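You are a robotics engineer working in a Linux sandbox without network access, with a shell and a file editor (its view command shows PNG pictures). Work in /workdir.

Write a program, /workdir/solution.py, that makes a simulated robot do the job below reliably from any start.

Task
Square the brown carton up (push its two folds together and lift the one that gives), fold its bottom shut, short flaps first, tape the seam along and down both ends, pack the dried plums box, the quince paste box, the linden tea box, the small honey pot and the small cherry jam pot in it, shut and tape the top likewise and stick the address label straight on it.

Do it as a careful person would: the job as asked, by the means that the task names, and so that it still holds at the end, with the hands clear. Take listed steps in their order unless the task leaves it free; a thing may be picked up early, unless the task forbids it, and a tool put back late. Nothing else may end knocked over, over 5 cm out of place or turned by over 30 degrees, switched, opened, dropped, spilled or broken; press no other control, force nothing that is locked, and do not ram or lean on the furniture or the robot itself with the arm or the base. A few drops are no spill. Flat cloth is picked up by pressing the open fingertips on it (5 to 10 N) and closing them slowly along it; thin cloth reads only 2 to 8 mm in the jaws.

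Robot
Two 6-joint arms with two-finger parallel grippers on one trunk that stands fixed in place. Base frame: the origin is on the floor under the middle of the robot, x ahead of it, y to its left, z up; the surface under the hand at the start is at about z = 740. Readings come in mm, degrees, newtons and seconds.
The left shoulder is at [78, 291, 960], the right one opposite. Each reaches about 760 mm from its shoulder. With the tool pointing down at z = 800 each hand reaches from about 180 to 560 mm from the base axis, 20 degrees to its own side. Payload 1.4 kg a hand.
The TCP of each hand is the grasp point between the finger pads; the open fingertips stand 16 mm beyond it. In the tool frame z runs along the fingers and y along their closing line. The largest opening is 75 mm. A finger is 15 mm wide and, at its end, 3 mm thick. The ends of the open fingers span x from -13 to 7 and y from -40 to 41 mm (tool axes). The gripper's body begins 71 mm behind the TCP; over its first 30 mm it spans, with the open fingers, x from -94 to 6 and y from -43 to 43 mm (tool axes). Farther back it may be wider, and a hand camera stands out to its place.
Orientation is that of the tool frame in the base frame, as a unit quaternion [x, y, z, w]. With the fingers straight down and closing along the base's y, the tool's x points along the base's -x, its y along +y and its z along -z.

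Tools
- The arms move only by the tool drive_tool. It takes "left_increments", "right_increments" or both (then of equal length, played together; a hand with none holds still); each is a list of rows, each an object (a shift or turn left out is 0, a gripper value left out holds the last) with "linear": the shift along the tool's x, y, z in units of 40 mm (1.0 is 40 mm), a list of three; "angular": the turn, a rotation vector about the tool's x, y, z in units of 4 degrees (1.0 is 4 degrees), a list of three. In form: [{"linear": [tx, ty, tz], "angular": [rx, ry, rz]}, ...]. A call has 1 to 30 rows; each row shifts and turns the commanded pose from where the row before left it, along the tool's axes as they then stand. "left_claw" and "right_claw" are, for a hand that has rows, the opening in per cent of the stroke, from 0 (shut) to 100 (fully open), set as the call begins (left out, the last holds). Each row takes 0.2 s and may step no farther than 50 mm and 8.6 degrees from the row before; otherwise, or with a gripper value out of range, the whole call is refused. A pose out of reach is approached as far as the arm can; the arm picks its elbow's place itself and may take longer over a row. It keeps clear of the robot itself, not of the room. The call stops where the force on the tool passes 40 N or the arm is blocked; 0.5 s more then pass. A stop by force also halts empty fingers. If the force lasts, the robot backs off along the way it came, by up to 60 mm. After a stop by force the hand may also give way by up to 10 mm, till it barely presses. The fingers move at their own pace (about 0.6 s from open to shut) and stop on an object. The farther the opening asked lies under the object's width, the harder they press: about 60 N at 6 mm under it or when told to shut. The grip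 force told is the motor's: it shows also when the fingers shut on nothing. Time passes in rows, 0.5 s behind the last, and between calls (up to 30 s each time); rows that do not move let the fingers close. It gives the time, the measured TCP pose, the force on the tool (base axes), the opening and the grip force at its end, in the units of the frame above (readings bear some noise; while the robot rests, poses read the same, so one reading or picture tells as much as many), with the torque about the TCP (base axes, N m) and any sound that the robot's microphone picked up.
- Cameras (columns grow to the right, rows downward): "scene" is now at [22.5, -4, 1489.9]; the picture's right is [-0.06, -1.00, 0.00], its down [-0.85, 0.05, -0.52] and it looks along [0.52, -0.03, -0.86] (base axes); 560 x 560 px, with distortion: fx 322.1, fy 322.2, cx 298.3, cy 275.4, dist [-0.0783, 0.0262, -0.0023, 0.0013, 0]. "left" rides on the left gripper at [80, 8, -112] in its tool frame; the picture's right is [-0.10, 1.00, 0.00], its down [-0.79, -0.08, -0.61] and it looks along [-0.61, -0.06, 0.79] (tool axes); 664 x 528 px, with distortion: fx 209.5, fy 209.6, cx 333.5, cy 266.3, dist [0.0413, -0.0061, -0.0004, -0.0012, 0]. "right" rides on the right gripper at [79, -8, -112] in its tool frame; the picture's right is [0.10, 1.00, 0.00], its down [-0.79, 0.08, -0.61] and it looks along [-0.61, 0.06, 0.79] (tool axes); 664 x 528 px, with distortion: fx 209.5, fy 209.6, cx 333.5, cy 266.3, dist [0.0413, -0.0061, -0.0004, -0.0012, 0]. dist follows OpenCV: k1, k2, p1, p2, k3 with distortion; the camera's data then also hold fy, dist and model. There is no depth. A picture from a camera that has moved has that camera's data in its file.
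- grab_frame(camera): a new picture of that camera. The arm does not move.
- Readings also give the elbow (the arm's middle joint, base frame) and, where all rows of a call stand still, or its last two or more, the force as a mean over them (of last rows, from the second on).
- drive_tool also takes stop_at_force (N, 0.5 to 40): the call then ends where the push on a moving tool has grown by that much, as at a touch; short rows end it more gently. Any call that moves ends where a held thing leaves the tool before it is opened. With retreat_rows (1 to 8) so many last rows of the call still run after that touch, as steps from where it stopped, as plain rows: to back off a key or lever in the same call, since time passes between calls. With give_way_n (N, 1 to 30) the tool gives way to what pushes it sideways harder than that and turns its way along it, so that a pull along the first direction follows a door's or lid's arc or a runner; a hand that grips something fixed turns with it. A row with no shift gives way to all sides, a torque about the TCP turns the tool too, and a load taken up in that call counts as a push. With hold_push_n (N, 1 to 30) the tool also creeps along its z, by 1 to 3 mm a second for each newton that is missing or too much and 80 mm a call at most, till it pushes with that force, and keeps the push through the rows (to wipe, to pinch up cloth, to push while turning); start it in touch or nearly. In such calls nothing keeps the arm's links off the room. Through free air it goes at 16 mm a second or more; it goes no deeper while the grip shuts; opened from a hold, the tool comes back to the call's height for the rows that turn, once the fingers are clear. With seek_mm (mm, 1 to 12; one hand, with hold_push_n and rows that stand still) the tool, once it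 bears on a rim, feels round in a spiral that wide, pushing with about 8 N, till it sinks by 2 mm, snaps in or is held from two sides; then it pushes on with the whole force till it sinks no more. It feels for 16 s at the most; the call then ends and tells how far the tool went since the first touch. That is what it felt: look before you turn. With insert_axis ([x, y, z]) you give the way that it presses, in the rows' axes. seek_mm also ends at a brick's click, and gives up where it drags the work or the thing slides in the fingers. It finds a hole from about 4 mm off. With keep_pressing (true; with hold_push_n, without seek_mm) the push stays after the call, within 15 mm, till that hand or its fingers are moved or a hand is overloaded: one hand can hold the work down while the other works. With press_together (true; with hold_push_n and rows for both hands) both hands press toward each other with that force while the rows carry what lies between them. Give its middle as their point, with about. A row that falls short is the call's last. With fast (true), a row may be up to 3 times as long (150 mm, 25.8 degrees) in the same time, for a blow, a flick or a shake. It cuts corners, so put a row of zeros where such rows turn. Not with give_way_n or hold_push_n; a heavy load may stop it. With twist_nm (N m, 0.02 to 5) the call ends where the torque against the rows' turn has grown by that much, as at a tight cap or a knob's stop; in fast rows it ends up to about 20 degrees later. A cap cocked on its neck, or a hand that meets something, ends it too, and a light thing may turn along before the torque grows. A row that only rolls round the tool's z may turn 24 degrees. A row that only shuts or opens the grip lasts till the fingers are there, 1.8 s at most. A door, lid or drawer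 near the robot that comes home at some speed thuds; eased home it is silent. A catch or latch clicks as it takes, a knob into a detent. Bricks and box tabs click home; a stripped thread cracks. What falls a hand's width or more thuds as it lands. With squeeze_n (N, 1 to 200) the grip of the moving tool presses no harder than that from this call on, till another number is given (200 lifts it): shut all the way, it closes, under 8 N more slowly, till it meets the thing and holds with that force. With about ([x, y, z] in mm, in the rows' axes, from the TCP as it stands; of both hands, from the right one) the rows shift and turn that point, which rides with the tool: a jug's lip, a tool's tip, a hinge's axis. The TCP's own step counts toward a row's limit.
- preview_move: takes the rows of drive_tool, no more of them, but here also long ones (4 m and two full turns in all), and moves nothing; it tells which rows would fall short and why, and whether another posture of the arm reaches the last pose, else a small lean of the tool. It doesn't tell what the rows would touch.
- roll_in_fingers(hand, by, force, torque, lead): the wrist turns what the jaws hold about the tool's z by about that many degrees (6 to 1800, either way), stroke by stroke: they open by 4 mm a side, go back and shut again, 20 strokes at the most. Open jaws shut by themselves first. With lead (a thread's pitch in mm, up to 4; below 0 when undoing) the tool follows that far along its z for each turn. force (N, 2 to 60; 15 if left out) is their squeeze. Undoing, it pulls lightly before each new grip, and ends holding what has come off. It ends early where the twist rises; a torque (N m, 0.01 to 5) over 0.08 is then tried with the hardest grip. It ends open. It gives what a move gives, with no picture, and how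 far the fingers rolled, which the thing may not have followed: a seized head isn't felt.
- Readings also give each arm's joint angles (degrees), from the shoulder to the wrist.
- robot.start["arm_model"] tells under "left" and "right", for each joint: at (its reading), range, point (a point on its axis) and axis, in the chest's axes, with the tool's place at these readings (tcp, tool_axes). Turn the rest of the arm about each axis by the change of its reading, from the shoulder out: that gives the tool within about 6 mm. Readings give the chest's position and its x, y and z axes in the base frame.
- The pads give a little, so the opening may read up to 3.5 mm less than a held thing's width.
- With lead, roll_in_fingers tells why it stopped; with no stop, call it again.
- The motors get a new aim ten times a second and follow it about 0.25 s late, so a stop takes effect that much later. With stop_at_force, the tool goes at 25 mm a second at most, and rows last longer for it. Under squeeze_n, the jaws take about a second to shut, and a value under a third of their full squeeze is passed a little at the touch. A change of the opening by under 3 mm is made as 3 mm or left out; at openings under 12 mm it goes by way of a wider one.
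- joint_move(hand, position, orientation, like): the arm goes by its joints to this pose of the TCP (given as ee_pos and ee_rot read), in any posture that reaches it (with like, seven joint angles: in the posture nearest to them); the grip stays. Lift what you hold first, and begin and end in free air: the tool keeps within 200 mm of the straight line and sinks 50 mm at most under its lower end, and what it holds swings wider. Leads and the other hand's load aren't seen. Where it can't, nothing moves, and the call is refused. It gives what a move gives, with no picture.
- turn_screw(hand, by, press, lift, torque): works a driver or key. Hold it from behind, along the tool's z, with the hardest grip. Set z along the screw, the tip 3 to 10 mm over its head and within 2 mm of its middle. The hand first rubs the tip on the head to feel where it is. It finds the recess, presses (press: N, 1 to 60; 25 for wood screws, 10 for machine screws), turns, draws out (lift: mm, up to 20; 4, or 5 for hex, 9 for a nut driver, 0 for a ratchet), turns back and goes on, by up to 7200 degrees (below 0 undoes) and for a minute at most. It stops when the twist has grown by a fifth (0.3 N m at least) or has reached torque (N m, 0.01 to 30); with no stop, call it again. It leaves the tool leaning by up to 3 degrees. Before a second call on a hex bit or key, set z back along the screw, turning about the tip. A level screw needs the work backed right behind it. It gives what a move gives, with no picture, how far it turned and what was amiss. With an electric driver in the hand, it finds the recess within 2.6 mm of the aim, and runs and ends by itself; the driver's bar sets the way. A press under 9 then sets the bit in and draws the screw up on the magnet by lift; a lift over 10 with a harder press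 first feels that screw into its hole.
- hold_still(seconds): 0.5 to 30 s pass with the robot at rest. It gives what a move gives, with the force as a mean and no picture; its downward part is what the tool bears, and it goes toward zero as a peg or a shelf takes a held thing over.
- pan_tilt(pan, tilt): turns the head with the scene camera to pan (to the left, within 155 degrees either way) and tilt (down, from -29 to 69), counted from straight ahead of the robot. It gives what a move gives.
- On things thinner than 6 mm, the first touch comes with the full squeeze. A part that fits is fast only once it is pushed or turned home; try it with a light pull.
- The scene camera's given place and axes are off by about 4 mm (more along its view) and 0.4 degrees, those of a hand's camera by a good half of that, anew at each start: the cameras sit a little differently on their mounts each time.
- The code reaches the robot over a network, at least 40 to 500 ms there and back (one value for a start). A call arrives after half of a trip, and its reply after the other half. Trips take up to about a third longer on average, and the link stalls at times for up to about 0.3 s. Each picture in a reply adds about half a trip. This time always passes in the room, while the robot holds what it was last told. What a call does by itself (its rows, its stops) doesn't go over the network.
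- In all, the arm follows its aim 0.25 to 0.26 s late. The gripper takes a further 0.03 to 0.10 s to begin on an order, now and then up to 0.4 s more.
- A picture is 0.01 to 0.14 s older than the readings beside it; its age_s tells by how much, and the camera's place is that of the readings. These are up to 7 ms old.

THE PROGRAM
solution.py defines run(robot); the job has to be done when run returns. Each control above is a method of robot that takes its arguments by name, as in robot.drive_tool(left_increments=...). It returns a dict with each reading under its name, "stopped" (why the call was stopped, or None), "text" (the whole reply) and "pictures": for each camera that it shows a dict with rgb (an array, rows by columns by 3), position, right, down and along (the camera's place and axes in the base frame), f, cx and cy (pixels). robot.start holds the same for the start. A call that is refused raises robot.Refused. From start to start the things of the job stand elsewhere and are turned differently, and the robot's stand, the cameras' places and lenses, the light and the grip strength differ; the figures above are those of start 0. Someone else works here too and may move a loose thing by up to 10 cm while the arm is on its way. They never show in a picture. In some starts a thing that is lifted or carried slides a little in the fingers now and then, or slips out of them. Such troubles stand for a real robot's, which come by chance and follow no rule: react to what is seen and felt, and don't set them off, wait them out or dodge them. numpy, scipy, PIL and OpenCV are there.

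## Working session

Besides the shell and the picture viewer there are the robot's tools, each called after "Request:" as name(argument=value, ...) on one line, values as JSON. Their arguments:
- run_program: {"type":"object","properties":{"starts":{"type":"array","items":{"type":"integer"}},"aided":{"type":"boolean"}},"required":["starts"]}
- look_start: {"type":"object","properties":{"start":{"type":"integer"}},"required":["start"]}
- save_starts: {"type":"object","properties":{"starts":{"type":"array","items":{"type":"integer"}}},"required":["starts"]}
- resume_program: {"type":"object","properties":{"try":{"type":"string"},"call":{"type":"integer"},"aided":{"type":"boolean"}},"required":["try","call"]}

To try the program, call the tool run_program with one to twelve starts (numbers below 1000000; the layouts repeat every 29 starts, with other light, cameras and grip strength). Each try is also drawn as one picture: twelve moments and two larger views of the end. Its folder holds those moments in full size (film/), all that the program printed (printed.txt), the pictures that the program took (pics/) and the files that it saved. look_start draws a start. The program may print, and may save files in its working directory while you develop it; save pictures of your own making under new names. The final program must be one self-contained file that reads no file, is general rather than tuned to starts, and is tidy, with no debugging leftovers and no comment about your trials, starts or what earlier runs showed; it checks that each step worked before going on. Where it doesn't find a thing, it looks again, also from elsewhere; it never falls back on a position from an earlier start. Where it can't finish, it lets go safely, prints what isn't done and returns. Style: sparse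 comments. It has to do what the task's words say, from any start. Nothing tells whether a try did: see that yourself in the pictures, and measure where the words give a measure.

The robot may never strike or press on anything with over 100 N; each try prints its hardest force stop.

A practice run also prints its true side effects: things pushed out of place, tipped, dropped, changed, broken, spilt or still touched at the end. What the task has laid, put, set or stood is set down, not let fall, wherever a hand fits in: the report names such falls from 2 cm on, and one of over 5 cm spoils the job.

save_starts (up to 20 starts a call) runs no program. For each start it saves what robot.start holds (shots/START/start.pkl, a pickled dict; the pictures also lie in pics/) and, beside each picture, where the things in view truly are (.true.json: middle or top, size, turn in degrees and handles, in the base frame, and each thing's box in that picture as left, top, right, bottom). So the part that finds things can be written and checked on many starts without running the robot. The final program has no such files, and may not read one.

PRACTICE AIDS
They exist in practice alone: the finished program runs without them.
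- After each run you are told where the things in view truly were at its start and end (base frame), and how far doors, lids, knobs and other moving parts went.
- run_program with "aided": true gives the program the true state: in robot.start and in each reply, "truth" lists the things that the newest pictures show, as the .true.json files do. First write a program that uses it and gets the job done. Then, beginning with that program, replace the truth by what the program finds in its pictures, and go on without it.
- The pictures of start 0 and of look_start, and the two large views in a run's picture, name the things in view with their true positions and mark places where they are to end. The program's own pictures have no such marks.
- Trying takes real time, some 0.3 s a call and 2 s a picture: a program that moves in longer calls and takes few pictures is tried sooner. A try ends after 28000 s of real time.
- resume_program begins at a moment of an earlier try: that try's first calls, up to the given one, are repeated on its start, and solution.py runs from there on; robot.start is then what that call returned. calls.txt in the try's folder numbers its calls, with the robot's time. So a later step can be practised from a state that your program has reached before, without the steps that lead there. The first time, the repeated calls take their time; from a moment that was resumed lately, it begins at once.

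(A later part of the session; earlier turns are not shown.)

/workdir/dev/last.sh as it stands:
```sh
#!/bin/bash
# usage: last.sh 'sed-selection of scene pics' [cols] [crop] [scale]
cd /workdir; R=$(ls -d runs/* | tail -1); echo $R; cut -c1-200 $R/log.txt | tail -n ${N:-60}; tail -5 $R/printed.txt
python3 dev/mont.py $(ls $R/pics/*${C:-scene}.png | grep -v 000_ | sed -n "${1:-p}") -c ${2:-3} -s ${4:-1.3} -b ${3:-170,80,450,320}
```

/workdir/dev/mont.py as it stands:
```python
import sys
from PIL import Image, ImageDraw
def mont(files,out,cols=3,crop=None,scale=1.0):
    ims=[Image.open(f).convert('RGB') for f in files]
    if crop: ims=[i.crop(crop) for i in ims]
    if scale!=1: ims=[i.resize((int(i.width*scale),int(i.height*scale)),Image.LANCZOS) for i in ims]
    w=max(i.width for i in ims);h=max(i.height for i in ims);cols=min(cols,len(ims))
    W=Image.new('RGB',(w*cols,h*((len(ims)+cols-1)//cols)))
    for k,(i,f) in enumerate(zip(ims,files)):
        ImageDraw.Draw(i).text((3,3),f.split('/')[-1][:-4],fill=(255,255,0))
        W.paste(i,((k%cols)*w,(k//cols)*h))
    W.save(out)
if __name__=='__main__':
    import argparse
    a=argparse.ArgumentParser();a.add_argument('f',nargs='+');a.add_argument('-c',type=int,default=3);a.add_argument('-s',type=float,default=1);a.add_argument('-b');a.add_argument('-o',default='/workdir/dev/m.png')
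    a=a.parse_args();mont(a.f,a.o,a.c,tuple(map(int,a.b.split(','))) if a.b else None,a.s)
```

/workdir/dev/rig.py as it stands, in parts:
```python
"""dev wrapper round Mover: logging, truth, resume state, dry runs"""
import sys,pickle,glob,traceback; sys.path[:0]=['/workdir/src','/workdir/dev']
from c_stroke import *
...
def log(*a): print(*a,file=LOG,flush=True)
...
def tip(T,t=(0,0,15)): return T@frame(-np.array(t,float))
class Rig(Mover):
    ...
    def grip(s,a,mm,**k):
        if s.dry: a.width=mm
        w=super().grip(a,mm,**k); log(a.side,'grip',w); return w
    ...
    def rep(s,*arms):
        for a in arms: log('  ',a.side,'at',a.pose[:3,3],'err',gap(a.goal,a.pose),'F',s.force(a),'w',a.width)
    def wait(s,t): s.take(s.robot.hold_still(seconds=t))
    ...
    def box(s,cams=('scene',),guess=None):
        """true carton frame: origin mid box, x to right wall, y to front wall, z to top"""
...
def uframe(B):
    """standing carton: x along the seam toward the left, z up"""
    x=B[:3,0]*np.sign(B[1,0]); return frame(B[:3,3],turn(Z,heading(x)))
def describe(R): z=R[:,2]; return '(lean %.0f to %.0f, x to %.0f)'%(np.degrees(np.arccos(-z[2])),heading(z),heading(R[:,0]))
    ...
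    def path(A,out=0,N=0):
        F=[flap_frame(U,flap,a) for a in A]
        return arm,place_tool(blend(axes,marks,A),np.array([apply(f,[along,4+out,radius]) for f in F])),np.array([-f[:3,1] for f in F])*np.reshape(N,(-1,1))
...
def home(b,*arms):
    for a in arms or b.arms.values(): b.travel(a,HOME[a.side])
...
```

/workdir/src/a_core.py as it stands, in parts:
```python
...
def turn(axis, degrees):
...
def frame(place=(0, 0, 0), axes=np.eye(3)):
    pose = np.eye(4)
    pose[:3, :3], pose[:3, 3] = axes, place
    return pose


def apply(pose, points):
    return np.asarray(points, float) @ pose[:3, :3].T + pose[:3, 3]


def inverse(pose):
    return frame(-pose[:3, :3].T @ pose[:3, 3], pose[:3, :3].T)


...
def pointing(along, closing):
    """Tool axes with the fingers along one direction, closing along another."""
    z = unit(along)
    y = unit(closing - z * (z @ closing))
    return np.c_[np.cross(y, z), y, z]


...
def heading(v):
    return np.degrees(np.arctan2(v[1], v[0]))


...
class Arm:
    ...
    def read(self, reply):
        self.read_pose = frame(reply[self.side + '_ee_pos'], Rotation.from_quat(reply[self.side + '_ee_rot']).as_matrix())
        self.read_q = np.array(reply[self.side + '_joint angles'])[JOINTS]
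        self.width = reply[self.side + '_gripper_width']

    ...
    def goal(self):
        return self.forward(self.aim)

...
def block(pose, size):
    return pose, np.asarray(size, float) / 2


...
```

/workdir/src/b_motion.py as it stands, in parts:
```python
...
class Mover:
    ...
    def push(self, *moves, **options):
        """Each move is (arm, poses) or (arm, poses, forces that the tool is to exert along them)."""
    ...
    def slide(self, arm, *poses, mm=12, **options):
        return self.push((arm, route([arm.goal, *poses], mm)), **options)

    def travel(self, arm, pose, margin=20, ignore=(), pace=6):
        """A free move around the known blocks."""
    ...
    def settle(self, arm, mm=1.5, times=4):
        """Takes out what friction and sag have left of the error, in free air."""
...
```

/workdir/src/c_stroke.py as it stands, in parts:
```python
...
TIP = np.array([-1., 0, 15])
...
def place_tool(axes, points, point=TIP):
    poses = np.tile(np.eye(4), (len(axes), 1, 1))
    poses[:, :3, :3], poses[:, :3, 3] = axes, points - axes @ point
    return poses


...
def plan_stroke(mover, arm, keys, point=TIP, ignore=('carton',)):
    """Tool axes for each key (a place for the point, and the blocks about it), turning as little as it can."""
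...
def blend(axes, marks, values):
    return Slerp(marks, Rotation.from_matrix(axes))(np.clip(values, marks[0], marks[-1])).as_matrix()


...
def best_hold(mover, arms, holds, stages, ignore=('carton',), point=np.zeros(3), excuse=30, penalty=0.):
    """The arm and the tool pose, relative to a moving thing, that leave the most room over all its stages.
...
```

Request:
resume_program(try="056_start12", call=385, aided=true)

```text
start 12: the program ran to its end; ended at 622 s after 20 calls; force stops 0; side effects: none; picture: runs/058_start12/film.png
truly, at the start (base frame, mm): brown carton middle [440.0, 25.0, 742.0], turned -90.0 degrees; dried plums box middle [327.0, 244.0, 758.0], turned 77.0 degrees; brown carton inside top [395.0, 25.0, 818.0], turned -90.0 degrees; quince paste box middle [357.0, 420.0, 754.0], turned -6.0 degrees; linden tea box middle [530.0, 435.0, 760.0], turned -176.0 degrees; small honey pot middle [483.0, -488.0, 761.0], turned 83.0 degrees; small cherry jam pot middle [563.0, -473.0, 761.0], turned 130.0 degrees; address label middle [550.0, 240.0, 815.0], turned -90.0 degrees; red tape gun middle [456.0, -341.0, 769.0], turned 2.0 degrees; brown carton left bottom flap middle [355.0, 60.0, 748.0], turned to 0.0 degrees (shut 90.0, open 0.0); brown carton front bottom flap middle [351.0, 25.0, 742.0], turned to 0.0 degrees (shut 90.0, open 0.0); brown carton left wall middle [440.0, 60.0, 748.0], turned to 2.0 degrees (shut 90.0, open 0.0); brown carton right bottom flap middle [355.0, -160.0, 744.0], turned to -0.0 degrees (shut 90.0, open 0.0); brown carton left top flap middle [525.0, 60.0, 748.0], turned to 0.0 degrees (shut 90.0, open 0.0); brown carton back bottom flap middle [351.0, -125.0, 751.0], turned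 to 0.0 degrees (shut 90.0, open 0.0); label feeder middle [576.0, 240.0, 777.0], turned -90.0 degrees
truly, at the end (base frame, mm): brown carton middle [390.0, -43.0, 866.0], turned -50.0 degrees; dried plums box middle [327.0, 244.0, 758.0], turned 77.0 degrees; brown carton inside top [449.0, 6.0, 911.0], turned -50.0 degrees; quince paste box middle [357.0, 420.0, 754.0], turned -6.0 degrees; linden tea box middle [530.0, 435.0, 760.0], turned -176.0 degrees; small honey pot middle [483.0, -488.0, 761.0], turned 83.0 degrees; small cherry jam pot middle [563.0, -473.0, 761.0], turned 130.0 degrees; address label middle [550.0, 240.0, 815.0], turned -90.0 degrees; brown carton front bottom flap middle [419.0, -19.0, 917.0], turned to 90.2 degrees (shut 90.0, open 0.0); brown carton back bottom flap middle [479.0, 31.0, 917.0], turned to 90.3 degrees (shut 90.0, open 0.0); brown carton left bottom flap middle [402.0, 62.0, 913.0], turned to 89.9 degrees (shut 90.0, open 0.0); brown carton right bottom flap middle [496.0, -51.0, 913.0], turned to 89.9 degrees (shut 90.0, open 0.0); brown carton back wall middle [508.0, 55.0, 866.0], turned to 90.2 degrees (shut 90.0, open 0.0); brown carton left wall middle [377.0, 92.0, 866.0], turned to 89.8 degrees (shut 90.0, open 0.0); brown carton right wall middle [521.0, -80.0, 866.0], turned to 89.8 degrees (shut 90.0, open 0.0); brown carton front top flap middle [389.0, -44.0, 778.0], turned to -1.0 degrees (shut 90.0, open 0.0)
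truly, parts that move: brown carton left bottom flap turns from 90 (shut) to 0 (open) degrees: 0 at the start, 0 to 90 on the way, 89.9 at the end; brown carton front bottom flap turns from 90 (shut) to 0 (open) degrees: 0 at the start, 0 to 90.2 on the way, 90.2 at the end; brown carton left wall turns from 90 (shut) to 0 (open) degrees: 2 at the start, 2 to 89.8 on the way, 89.8 at the end; brown carton right bottom flap turns from 90 (shut) to 0 (open) degrees: -0 at the start, -0 to 90 on the way, 89.9 at the end; brown carton left top flap turns from 90 (shut) to 0 (open) degrees: 0 at the start, 0 to 1.2 on the way, 1.2 at the end; brown carton back bottom flap turns from 90 (shut) to 0 (open) degrees: 0 at the start, 0 to 90.3 on the way, 90.3 at the end; brown carton back wall turns from 90 (shut) to 0 (open) degrees: 90.2 at the start, 90.2 to 90.2 on the way, 90.2 at the end; brown carton right wall turns from 90 (shut) to 0 (open) degrees: 89.8 at the start, 89.8 to 89.8 on the way, 89.8 at the end
```

```bash
cd /workdir; R=$(ls -d runs/* | tail -1); cat $R/log.txt; tail -2 $R/calls.txt
```

```text
resumed /workdir/runs/056_start12/state.pkl
#0 t=595 BOX a=89.8 [ 468.2 -112.   866.1] x [ 76. -65.  -0.] z [  -0.   -0. -100.] res 0.5 bb=90 fb=90 ft=2 lb=90 rb=90
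right grip 74.8
#1 t=620 BOX a=89.8 [448.7   6.1 866.1] x [ 64. -77.   0.] z [  -0.   -0. -100.] res 0.5 bb=90 fb=90 lb=90 rb=90
404 620.6 s grab_frame
405 622.1 s hold_still
```

```bash
cd /workdir
cat >> dev/rig.py <<'E'
def pivots(b,U,p,lifts):
    o=[]
    for a in (b.left,b.right):
        s=SIGN[a.side]; pt=apply(U,[s*113.5,*p]); slab=block(U@frame([0,0,30]),[227,300,300])
        axes,sc=plan_stroke(b,a,[(pt+Z*h,[slab]) for h in lifts]); (print if b.dry else log)(a.side,sc,describe(axes[0]),describe(axes[-1]))
        o.append((a,pt,axes[0],-s*U[:3,0]))
    def go(H,out,N,**k):
        H,out,N=np.broadcast_arrays(np.atleast_1d(H),out,N)
        return b.push(*[(a,place_tool(np.array([R]*len(H)),pt+np.outer(H,Z)-np.outer(out,n)),np.outer(N,n)) for a,pt,R,n in o],**k)
    for a,pt,R,n in o: b.grip(a,0); b.travel(a,place_tool(R[None],pt-n*25)[0],margin=5); b.settle(a)
    return go
E
cat > solution.py <<'E'
import sys; sys.path.insert(0,'/workdir/dev')
from rig import *
def run(robot):
    b=Rig(robot); L,R=b.left,b.right
    U=uframe(b.box()); go=pivots(b,U,[0,20],[0,40])
    go(0,np.linspace(20,0,5),0); go(0,0,[2,4,6,8,10]); b.box()
    go([10,20,30],0,10,rest=0)
    for i in range(5): b.box(); b.rep(L,R) if i in(0,4) else 0
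    go([20,10,0],0,10); b.box(); go(0,0,[7,4,0]); go(0,[5,15,25],0); b.box(); b.wait(.5)
E
python3 dev/dry.py 58 405
```

```text
left [19.5 19.7] (lean 72 to -51, x to -139) (lean 72 to -51, x to -135)
right [2. 2.] (lean 72 to 90, x to 175) (lean 72 to 90, x to 175)
dry ok
```

Request:
resume_program(try="058_start12", call=405, aided=true)

```text
start 12: the program ran to its end; ended at 665 s after 38 calls; force stops 0; side effects: sk parcel back bottom is still touched; picture: runs/059_start12/film.png
truly, at the start (base frame, mm): brown carton middle [440.0, 25.0, 742.0], turned -90.0 degrees; dried plums box middle [327.0, 244.0, 758.0], turned 77.0 degrees; brown carton inside top [395.0, 25.0, 818.0], turned -90.0 degrees; quince paste box middle [357.0, 420.0, 754.0], turned -6.0 degrees; linden tea box middle [530.0, 435.0, 760.0], turned -176.0 degrees; small honey pot middle [483.0, -488.0, 761.0], turned 83.0 degrees; small cherry jam pot middle [563.0, -473.0, 761.0], turned 130.0 degrees; address label middle [550.0, 240.0, 815.0], turned -90.0 degrees; red tape gun middle [456.0, -341.0, 769.0], turned 2.0 degrees; brown carton left bottom flap middle [355.0, 60.0, 748.0], turned to 0.0 degrees (shut 90.0, open 0.0); brown carton front bottom flap middle [351.0, 25.0, 742.0], turned to 0.0 degrees (shut 90.0, open 0.0); brown carton left wall middle [440.0, 60.0, 748.0], turned to 2.0 degrees (shut 90.0, open 0.0); brown carton right bottom flap middle [355.0, -160.0, 744.0], turned to -0.0 degrees (shut 90.0, open 0.0); brown carton left top flap middle [525.0, 60.0, 748.0], turned to 0.0 degrees (shut 90.0, open 0.0); brown carton back bottom flap middle [351.0, -125.0, 751.0], turned to 0.0 degrees (shut 90.0, open 0.0); label feeder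 middle [576.0, 240.0, 777.0], turned -90.0 degrees
truly, at the end (base frame, mm): brown carton middle [338.0, 10.0, 882.0], turned -54.0 degrees; dried plums box middle [327.0, 244.0, 758.0], turned 77.0 degrees; brown carton inside top [396.0, 61.0, 926.0], turned -54.0 degrees; quince paste box middle [357.0, 420.0, 754.0], turned -6.0 degrees; linden tea box middle [530.0, 435.0, 760.0], turned -176.0 degrees; small honey pot middle [483.0, -488.0, 761.0], turned 83.0 degrees; small cherry jam pot middle [563.0, -473.0, 761.0], turned 130.0 degrees; address label middle [550.0, 240.0, 815.0], turned -90.0 degrees; brown carton left bottom flap middle [353.0, 119.0, 916.0], turned to 89.9 degrees (shut 90.0, open 0.0); brown carton back bottom flap middle [427.0, 84.0, 932.0], turned to 90.2 degrees (shut 90.0, open 0.0); brown carton left wall middle [335.0, 144.0, 864.0], turned to 89.5 degrees (shut 90.0, open 0.0); brown carton front bottom flap middle [364.0, 39.0, 932.0], turned to 90.2 degrees (shut 90.0, open 0.0); brown carton back wall middle [463.0, 100.0, 882.0], turned to 90.5 degrees (shut 90.0, open 0.0); brown carton right wall middle [466.0, -34.0, 900.0], turned to 89.5 degrees (shut 90.0, open 0.0); brown carton right top flap middle [474.0, -45.0, 816.0], turned to -0.0 degrees (shut 90.0, open 0.0); brown carton right bottom flap middle [440.0, 2.0, 940.0], turned to 89.9 degrees (shut 90.0, open 0.0)
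truly, parts that move: brown carton left bottom flap turns from 90 (shut) to 0 (open) degrees: 0 at the start, 0 to 90 on the way, 89.9 at the end; brown carton front bottom flap turns from 90 (shut) to 0 (open) degrees: 0 at the start, 0 to 90.2 on the way, 90.2 at the end; brown carton left wall turns from 90 (shut) to 0 (open) degrees: 2 at the start, 2 to 89.8 on the way, 89.5 at the end; brown carton right bottom flap turns from 90 (shut) to 0 (open) degrees: -0 at the start, -0 to 89.9 on the way, 89.9 at the end; brown carton left top flap turns from 90 (shut) to 0 (open) degrees: 0 at the start, 0 to 1.2 on the way, 1.1 at the end; brown carton back bottom flap turns from 90 (shut) to 0 (open) degrees: 0 at the start, 0 to 90.3 on the way, 90.2 at the end; brown carton front top flap turns from 90 (shut) to 0 (open) degrees: 2 at the start, -2.8 to 2 on the way, -0.8 at the end; brown carton back wall turns from 90 (shut) to 0 (open) degrees: 90.2 at the start, 90.2 to 90.5 on the way, 90.5 at the end
```

```bash
cd /workdir; bash dev/last.sh '2p;3p;5p;7p' 4 200,110,440,300 1.5 | cut -c1-170
```

```text
runs/059_start12
resumed /workdir/runs/058_start12/state.pkl
#0 t=622 BOX a=89.8 [448.7   6.3 866.3] x [ 64. -77.  -0.] z [  -0.    0. -100.] res 0.6 bb=90 bt=2 fb=90 lb=90
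left [19.5 19.7] (lean 72 to -51, x to -139) (lean 72 to -51, x to -135)
right [2. 2.] (lean 72 to 90, x to 175) (lean 72 to 90, x to 175)
left grip 0.0
right grip 0.0
#1 t=651 BOX a=89.8 [449.2   4.2 866.2] x [ 64. -77.  -0.] z [  -0.   -0. -100.] res 0.6 bb=90 fb=90 lb=90 rb=90
#2 t=653 BOX a=89.5 [424.4  23.  866.2] x [ 60. -80.  -0.] z [   0.    0. -100.] res 0.6 bb=90 fb=90 lb=90 rb=90
   left at [368.  105.7 922.7] err [ 1.7  1.8  1.6 -0.3 -1.   0.8] F [ 6.8 -9.  -1.5] w 0.0
   right at [522.5 -95.2 919.7] err [ 1.9 -0.2 -1.5 -0.6  0.2 -0.2] F [-6.   9.5  0.2] w 0.0
#3 t=653 BOX a=89.5 [416.9  33.  866.2] x [ 60. -80.  -0.] z [   0.    0. -100.] res 0.7 bb=90 fb=90 lb=90 rb=90
#4 t=653 BOX a=89.5 [416.9  33.  866.2] x [ 60. -80.  -0.] z [   0.    0. -100.] res 0.7 bb=90 fb=90 lb=90 rb=90
#5 t=653 BOX a=89.5 [416.9  33.  866.2] x [ 60. -80.  -0.] z [   0.    0. -100.] res 0.7 bb=90 fb=90 lb=90 rb=90
#6 t=653 BOX a=89.5 [416.9  33.  866.2] x [ 60. -80.  -0.] z [   0.    0. -100.] res 0.7 bb=90 fb=90 lb=90 rb=90
   left at [368.  105.7 922.7] err [ 1.7  1.8  1.6 -0.3 -1.   0.8] F [ 6.8 -9.  -1.5] w 0.0
   right at [522.5 -95.2 919.7] err [ 1.9 -0.2 -1.5 -0.6  0.2 -0.2] F [-6.   9.5  0.2] w 0.0
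#7 t=658 BOX a=89.5 [414.3  39.3 866.2] x [ 60. -80.  -0.] z [   0.    0. -100.] res 0.8 bb=90 bt=2 fb=90 lb=90 rb=90
#8 t=663 BOX a=89.5 [400.3  55.4 881.8] x [ 58. -80.  16.] z [  9. -13. -99.] res 0.6 bb=90 fb=90 lb=90 rb=90
```

View /workdir/dev/m.png

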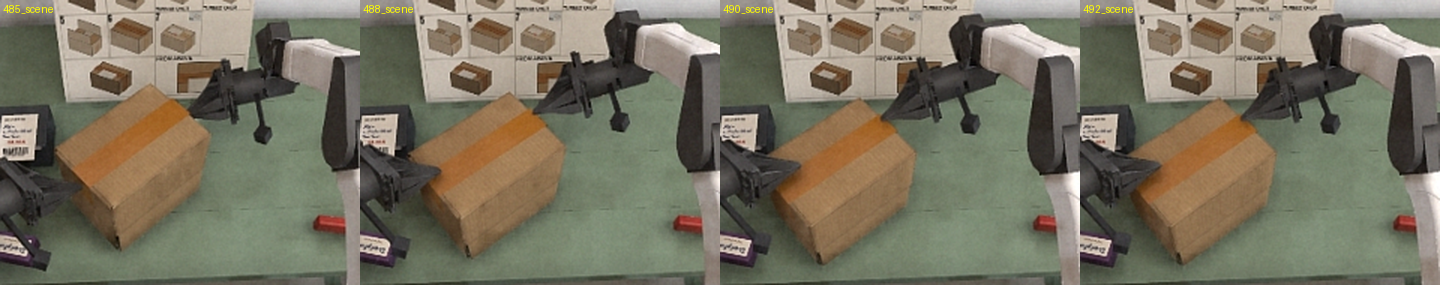

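```bash
cd /workdir
cat > solution.py <<'E'
import sys; sys.path.insert(0,'/workdir/dev')
from rig import *
def run(robot):
    b=Rig(robot); L,R=b.left,b.right
    U=uframe(b.box()); x=U[:3,0]; h=-22
    pr=apply(U,[-113.5,0,h]); Rr=plan_stroke(b,R,[(pr,[block(U@frame([0,0,30]),[227,300,300])])])[0][0]
    TR=lambda o:tip(frame(pr-x*o,Rr),TIP)
    b.grip(R,0); b.travel(R,TR(25),margin=5); b.settle(R); b.slide(R,TR(0),mm=6)
    for k,(w,dip,N) in enumerate([(0,10,10),(0,10,22),(40,10,10),(40,35,10),(10,0,10)]):
        Rl=pointing(-x*np.cos(np.radians(dip))-Z*np.sin(np.radians(dip)),U[:3,1]*-1)
        if Rl[2,0]<0: Rl=Rl@turn(Z,180)
        TL=lambda o,up=0:tip(frame(apply(U,[113.5+o,0,h+up]),Rl),TIP)
        b.grip(L,w)
        if k==0: b.travel(L,TL(20),margin=5)
        b.slide(L,TL(12)); b.settle(L); b.slide(L,TL(0),mm=4); f=np.linspace(0,N,5)[1:]
        b.push((L,[TL(0)]*4,np.outer(f,-x)),(R,[TR(0)]*4,np.outer(f,x))); log('--',w,dip,N); b.box(); b.rep(L)
        b.push((L,[TL(0,u) for u in(7,14,21)],-x*N),rest=0); b.box(); b.rep(L); b.wait(1); b.box()
        b.push((L,[TL(0,u) for u in(14,7,0)],-x*N))
        b.push((L,[TL(0)]*4,np.outer(N-f,-x)),(R,[TR(0)]*4,np.outer(N-f,x))); b.slide(L,TL(12),mm=4)
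E
python3 dev/dry.py 58 405
```

```text
TROUBLE the left hand cannot reach a pose [('solution.py', 14), ('b_motion.py', 110)]
row 0 of 1 q [  14.8   69.6  160.5 -128.    55.3  173. ] at [353.8 119.8 847.7]
```

```bash
cd /workdir; python3 - <<'E'
s=open('solution.py').read()
s=s.replace("h=-22","h=0").replace("[(0,10,10),(0,10,22),(40,10,10),(40,35,10),(10,0,10)]","[(0,28,10),(0,28,22),(40,28,10),(40,50,10),(0,65,10)]")
s=s.replace("if Rl[2,0]<0: Rl=Rl@turn(Z,180)","if Rl[2,0]>0: Rl=Rl@turn(Z,180)\n        if dip<45: Rl=Rl@turn(Z,0)")
s=s.replace("(0,65,10)","(0,55,10)")
open('solution.py','w').write(s)
E
python3 dev/dry.py 58 405
```

```text
dry ok
```

Request:
resume_program(try="058_start12", call=405, aided=true)

```text
start 12: the program ran to its end; ended at 761 s after 131 calls; force stops 0; side effects: sk parcel right is still touched; picture: runs/060_start12/film.png
truly, at the start (base frame, mm): brown carton middle [440.0, 25.0, 742.0], turned -90.0 degrees; dried plums box middle [327.0, 244.0, 758.0], turned 77.0 degrees; brown carton inside top [395.0, 25.0, 818.0], turned -90.0 degrees; quince paste box middle [357.0, 420.0, 754.0], turned -6.0 degrees; linden tea box middle [530.0, 435.0, 760.0], turned -176.0 degrees; small honey pot middle [483.0, -488.0, 761.0], turned 83.0 degrees; small cherry jam pot middle [563.0, -473.0, 761.0], turned 130.0 degrees; address label middle [550.0, 240.0, 815.0], turned -90.0 degrees; red tape gun middle [456.0, -341.0, 769.0], turned 2.0 degrees; brown carton left bottom flap middle [355.0, 60.0, 748.0], turned to 0.0 degrees (shut 90.0, open 0.0); brown carton front bottom flap middle [351.0, 25.0, 742.0], turned to 0.0 degrees (shut 90.0, open 0.0); brown carton left wall middle [440.0, 60.0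, 748.0], turned to 2.0 degrees (shut 90.0, open 0.0); brown carton right bottom flap middle [355.0, -160.0, 744.0], turned to -0.0 degrees (shut 90.0, open 0.0); brown carton left top flap middle [525.0, 60.0, 748.0], turned to 0.0 degrees (shut 90.0, open 0.0); brown carton back bottom flap middle [351.0, -125.0, 751.0], turned to 0.0 degrees (shut 90.0, open 0.0); label feeder middle [576.0, 240.0, 777.0], turned -90.0 degrees
truly, at the end (base frame, mm): brown carton middle [399.0, -36.0, 866.0], turned -51.0 degrees; dried plums box middle [327.0, 244.0, 758.0], turned 77.0 degrees; brown carton inside top [459.0, 12.0, 911.0], turned -51.0 degrees; quince paste box middle [357.0, 420.0, 754.0], turned -6.0 degrees; linden tea box middle [530.0, 435.0, 760.0], turned -176.0 degrees; small honey pot middle [483.0, -488.0, 761.0], turned 83.0 degrees; small cherry jam pot middle [563.0, -473.0, 761.0], turned 130.0 degrees; address label middle [550.0, 240.0, 815.0], turned -90.0 degrees; brown carton right wall middle [529.0, -75.0, 866.0], turned to 89.8 degrees (shut 90.0, open 0.0); brown carton left wall middle [389.0, 99.0, 866.0], turned to 89.8 degrees (shut 90.0, open 0.0); brown carton left bottom flap middle [413.0, 69.0, 913.0], turned to 89.7 degrees (shut 90.0, open 0.0); brown carton right bottom flap middle [505.0, -45.0, 913.0], turned to 89.7 degrees (shut 90.0, open 0.0); brown carton right top flap middle [529.0, -74.0, 782.0], turned to 1.2 degrees (shut 90.0, open 0.0); brown carton left top flap middle [389.0, 99.0, 782.0], turned to 1.2 degrees (shut 90.0, open 0.0); brown carton front bottom flap middle [429.0, -12.0, 917.0], turned to 89.9 degrees (shut 90.0, open 0.0); brown carton back bottom flap middle [489.0, 36.0, 917.0], turned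 to 90.0 degrees (shut 90.0, open 0.0)
truly, parts that move: brown carton left bottom flap turns from 90 (shut) to 0 (open) degrees: 0 at the start, 0 to 89.9 on the way, 89.7 at the end; brown carton front bottom flap turns from 90 (shut) to 0 (open) degrees: 0 at the start, 0 to 90.2 on the way, 89.9 at the end; brown carton left wall turns from 90 (shut) to 0 (open) degrees: 2 at the start, 2 to 89.8 on the way, 89.8 at the end; brown carton right bottom flap turns from 90 (shut) to 0 (open) degrees: -0 at the start, -0 to 89.9 on the way, 89.7 at the end; brown carton left top flap turns from 90 (shut) to 0 (open) degrees: 0 at the start, 0 to 1.2 on the way, 1.2 at the end; brown carton back bottom flap turns from 90 (shut) to 0 (open) degrees: 0 at the start, 0 to 90.3 on the way, 90 at the end; brown carton back wall turns from 90 (shut) to 0 (open) degrees: 90.2 at the start, 90.2 to 90.2 on the way, 90.2 at the end; brown carton right wall turns from 90 (shut) to 0 (open) degrees: 89.8 at the start, 89.8 to 89.8 on the way, 89.8 at the end
```

```bash
cd /workdir; cut -c1-110 $(ls -d runs/* | tail -1)/log.txt
```

```text
resumed /workdir/runs/059_start12/state.pkl
#0 t=622 BOX a=89.8 [448.7   6.1 866.1] x [ 64. -77.   0.] z [  -0.   -0. -100.] res 0.5 bb=90 fb=90 lb=90 rb=
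right grip 0.0
left grip 0.0
-- 0 28 10
#1 t=654 BOX a=89.8 [449.5   7.2 866.1] x [ 62. -79.  -0.] z [  -0.    0. -100.] res 0.4 bb=90 fb=90 lb=90 rb=
   left at [367.3 107.2 868.8] err [ 0.   3.4 -3.4  0.7  0.3  1. ] F [  8.8 -10.7  -1.5] w 0.0
#2 t=656 BOX a=89.8 [453.3   6.7 879.3] x [ 60. -79. -13.] z [ -8.  10. -99.] res 0.6 bb=90 fb=90 lb=90 rb=90
   left at [372.1 105.8 897.7] err [ 4.8  2.1  4.5 -0.1 -1.5  1.2] F [ 6.1 -8.7 -1.9] w 0.0
#3 t=659 BOX a=89.8 [453.3   6.6 879.5] x [ 60. -79. -13.] z [ -8.  11. -99.] res 0.5 bb=90 fb=90 lb=90 rb=90
left grip 0.0
-- 0 28 22
#4 t=679 BOX a=89.8 [454.3   8.6 868.2] x [ 59. -80.  -2.] z [  -1.    2. -100.] res 0.5 bb=90 fb=90 lb=90 rb=
   left at [374.7 108.1 874.8] err [ 7.4  4.4  2.6  0.5 -1.6  2.2] F [ 16.6 -20.   -1.3] w 0.0
#5 t=681 BOX a=89.8 [457.8  21.8 952.4] x [ 10. -48. -87.] z [-33.  81. -48.] res 0.5 bb=90 fb=90 lb=90 rb=90
   left at [415.   92.2 980.7] err [ 47.8 -11.6  87.5  -6.5 -17.2   2.8] F [  9.5 -14.6  -3.3] w 0.0
#6 t=684 BOX a=89.8 [457.   20.2 953.4] x [  9. -48. -87.] z [-34.  81. -49.] res 0.5 bb=90 fb=90 lb=90 rb=90
left grip 40.0
-- 40 28 10
#7 t=702 BOX a=89.8 [455.2  12.3 866.5] x [ 65. -76.  -0.] z [  -0.    0. -100.] res 0.5 bb=90 fb=90 lb=90 rb=
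   left at [366.2 106.5 868.6] err [-1.1  2.7 -3.7  0.7  0.5  0.7] F [ 6.8 -8.   0.5] w 40.0
#8 t=705 BOX a=89.8 [456.   11.5 877.7] x [ 65. -75. -11.] z [ -7.   9. -99.] res 0.7 bb=90 fb=90 lb=90 rb=90
   left at [368.6 105.6 895.8] err [ 1.3  1.9  2.6  0.1 -0.6  0.6] F [ 4.5 -6.3  0.1] w 40.0
#9 t=707 BOX a=89.8 [455.9  11.7 877.6] x [ 65. -76. -11.] z [ -7.   8. -99.] res 0.5 bb=90 fb=90 lb=90 rb=90
left grip 40.0
-- 40 50 10
#10 t=725 BOX a=89.8 [457.4  10.7 867.5] x [ 65. -76.  -1.] z [  -1.    1. -100.] res 0.6 bb=90 fb=90 lb=90 rb
   left at [370.4 102.  878.4] err [ 1.1  0.8  1.5 -0.1 -0.1  0.2] F [ 8.4 -9.9 -3. ] w 40.0
#11 t=727 BOX a=89.8 [455.2  12.2 875.4] x [ 64. -76.  -9.] z [  -6.    7. -100.] res 0.5 bb=90 fb=90 lb=90 rb
   left at [368.7 102.1 897.1] err [-0.7  0.8 -0.8  0.3  0.3  0.1] F [ 3.7 -5.8  2.9] w 40.0
#12 t=730 BOX a=89.8 [454.8  12.7 875.2] x [ 64. -76.  -9.] z [  -5.    7. -100.] res 0.6 bb=90 fb=90 lb=90 rb
left grip 0.0
-- 0 55 10
#13 t=749 BOX a=89.8 [459.7   9.6 867.5] x [ 64. -77.  -1.] z [  -1.    1. -100.] res 0.6 bb=90 fb=90 lb=90 rb
   left at [371.5 103.6 881.5] err [ 1.5  3.1  3.7  0.4 -0.2  0.6] F [ 7.7 -9.7 -2.9] w 0.0
#14 t=751 BOX a=89.8 [458.7  10.9 876.2] x [ 62. -78. -10.] z [  -6.    8. -100.] res 0.5 bb=90 fb=90 lb=90 rb
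   left at [373.8 100.9 901.8] err [ 3.8  0.4  3.  -0.1 -0.9  0.4] F [ 3.4 -6.2  2.6] w 0.0
#15 t=753 BOX a=89.8 [458.4  11.  876.3] x [ 62. -78. -10.] z [ -6.   8. -99.] res 0.6 bb=90 fb=90 lb=90 rb=90
```

```bash
cd /workdir
cat >> dev/rig.py <<'E'
def tumble(b,M0,outline,goal,N=8,w=74):
    """M0: at the grasp centre, x to the left end, z up. outline: (y,z) corners. goal=(x,y,heading)"""
    L,R=b.left,b.right; h0=heading(M0[:3,0]); base=M0[2,3]+min(z for y,z in outline)
    def at(t,lift=0):
        Rx=turn(X,90*t); low=min((Rx@[0,y,z])[2] for y,z in outline)
        return frame([*(M0[:2,3]+t*(np.array(goal[:2])-M0[:2,3])),base-low+lift],turn(Z,h0+t*(goal[2]-h0))@Rx)
    slab=lambda M:[block(M,[227,300,300])]
    holds=np.array([frame([113.5,0,0],turn(X,ph)@turn(Y,90-cone)@DOWN@turn(Z,fl))@frame([-(6 if (fl==0)==1 else -8),0,-14.5]) for ph in range(-120,31,10) for cone in(25,32,40,48,56) for fl in(0,180)])
    w0=L.width; L.width=w
    st=[(at(0),25,[])]+[(at(t,8),0,slab(at(t,8))) for t in(0,.25,.5,.75,1)]+[(at(1),25,[])]
    s,_,H=best_hold(b,[L],holds,st,point=np.array([0,0,15.]),excuse=48); L.width=w0
    pr=lambda M,o=0:apply(M,[-113.5-o,0,0]); marks=[0,.5,1]
    axes,sc=plan_stroke(b,R,[(pr(at(t)),slab(at(t))) for t in marks])
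    (print if b.dry else log)('left %.0f'%s,describe((at(0)@H)[:3,:3]),describe((at(1)@H)[:3,:3]),'right',sc,describe(axes[0]),describe(axes[-1]))
    TL=lambda t,l,o:at(t,l)@frame([o,0,0])@H
    TR=lambda t,l,o:place_tool(blend(axes,marks,[t]),pr(at(t,l),o))[0]
    def go(t,l,o,n,**k):
        A=np.array(np.broadcast_arrays(np.atleast_1d(t),l,o,n)).T; F=np.array([at(a[0])[:3,0]*a[3] for a in A])
        return b.push((L,[TL(*a[:3]) for a in A],-F),(R,[TR(*a[:3]) for a in A],F),**k)
    b.grip(L,w); b.grip(R,0)
    for a,T in((L,TL),(R,TR)): b.travel(a,T(0,0,22),margin=5); b.settle(a)
    go(0,0,np.linspace(18,0,5),0); go(0,0,0,np.linspace(0,N,5)[1:]); b.box(); b.rep(L,R)
    ts=np.linspace(0,1,21)[1:]; go(ts[:10],np.interp(ts[:10],[0,.15],[0,6]),0,N); b.box(); b.rep(L,R)
    go(ts[10:],np.interp(ts[10:],[.85,1],[6,-2]),0,N); b.box(); b.rep(L,R)
    go(1,0,0,np.linspace(N,0,5)[1:]); go(1,0,np.linspace(4,25,5),0)
    if b.dry: b.mem['B']=at(1)@inverse(M0)@b.mem['B']
    return b.box()
def mgrasp(B,closed=True):
    x=B[:3,0]*np.sign(B[1,0]); M=frame(apply(B,[0,0,10*closed]),turn(Z,heading(x)))
    return M,[apply(inverse(M),apply(B,[0,y,z]))[1:] for y in(-78,78) for z in(126,-52 if closed else -126)]
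E
cat > solution.py <<'E'
import sys; sys.path.insert(0,'/workdir/dev')
from rig import *
def run(robot):
    b=Rig(robot); L,R=b.left,b.right
    B=b.box()
    B=tumble(b,*mgrasp(B),(450,-70,120))
    B=tumble(b,*mgrasp(B),(430,-30,100)); home(b); b.box(); b.wait(.5)
E
python3 dev/dry.py 56 385
```

```text
left 17 (lean 71 to -24, x to 85) (lean 74 to -80, x to 179) right [-13.7   2.8   6.2] (lean 60 to 90, x to 118) (lean 72 to 90, x to 170)
TROUBLE the right hand cannot reach a pose [('solution.py', 6), ('rig.py', 273), ('b_motion.py', 110)]
row 0 of 1 q [-8.6 87.5 13.8 93.1 31.1 58.3] at [ 570.3 -213.2  864.5]
```

```bash
cd /workdir && ls && wc -l src/*.py dev/*.py
```

```text
dev
pics
runs
shots
solution.py
src
start0
  277 src/a_core.py
  170 src/b_motion.py
  124 src/c_stroke.py
   71 dev/calfit.py
   17 dev/calmodel.py
   43 dev/calmodel2.py
   11 dev/cam.py
   33 dev/dry.py
   37 dev/kin.py
   37 dev/layouts.py
   41 dev/lib0.py
   16 dev/mont.py
    7 dev/q.py
  282 dev/rig.py
  143 dev/rig0.py
   98 dev/steps.py
   12 dev/summ.py
   16 dev/view.py
 1435 total
```

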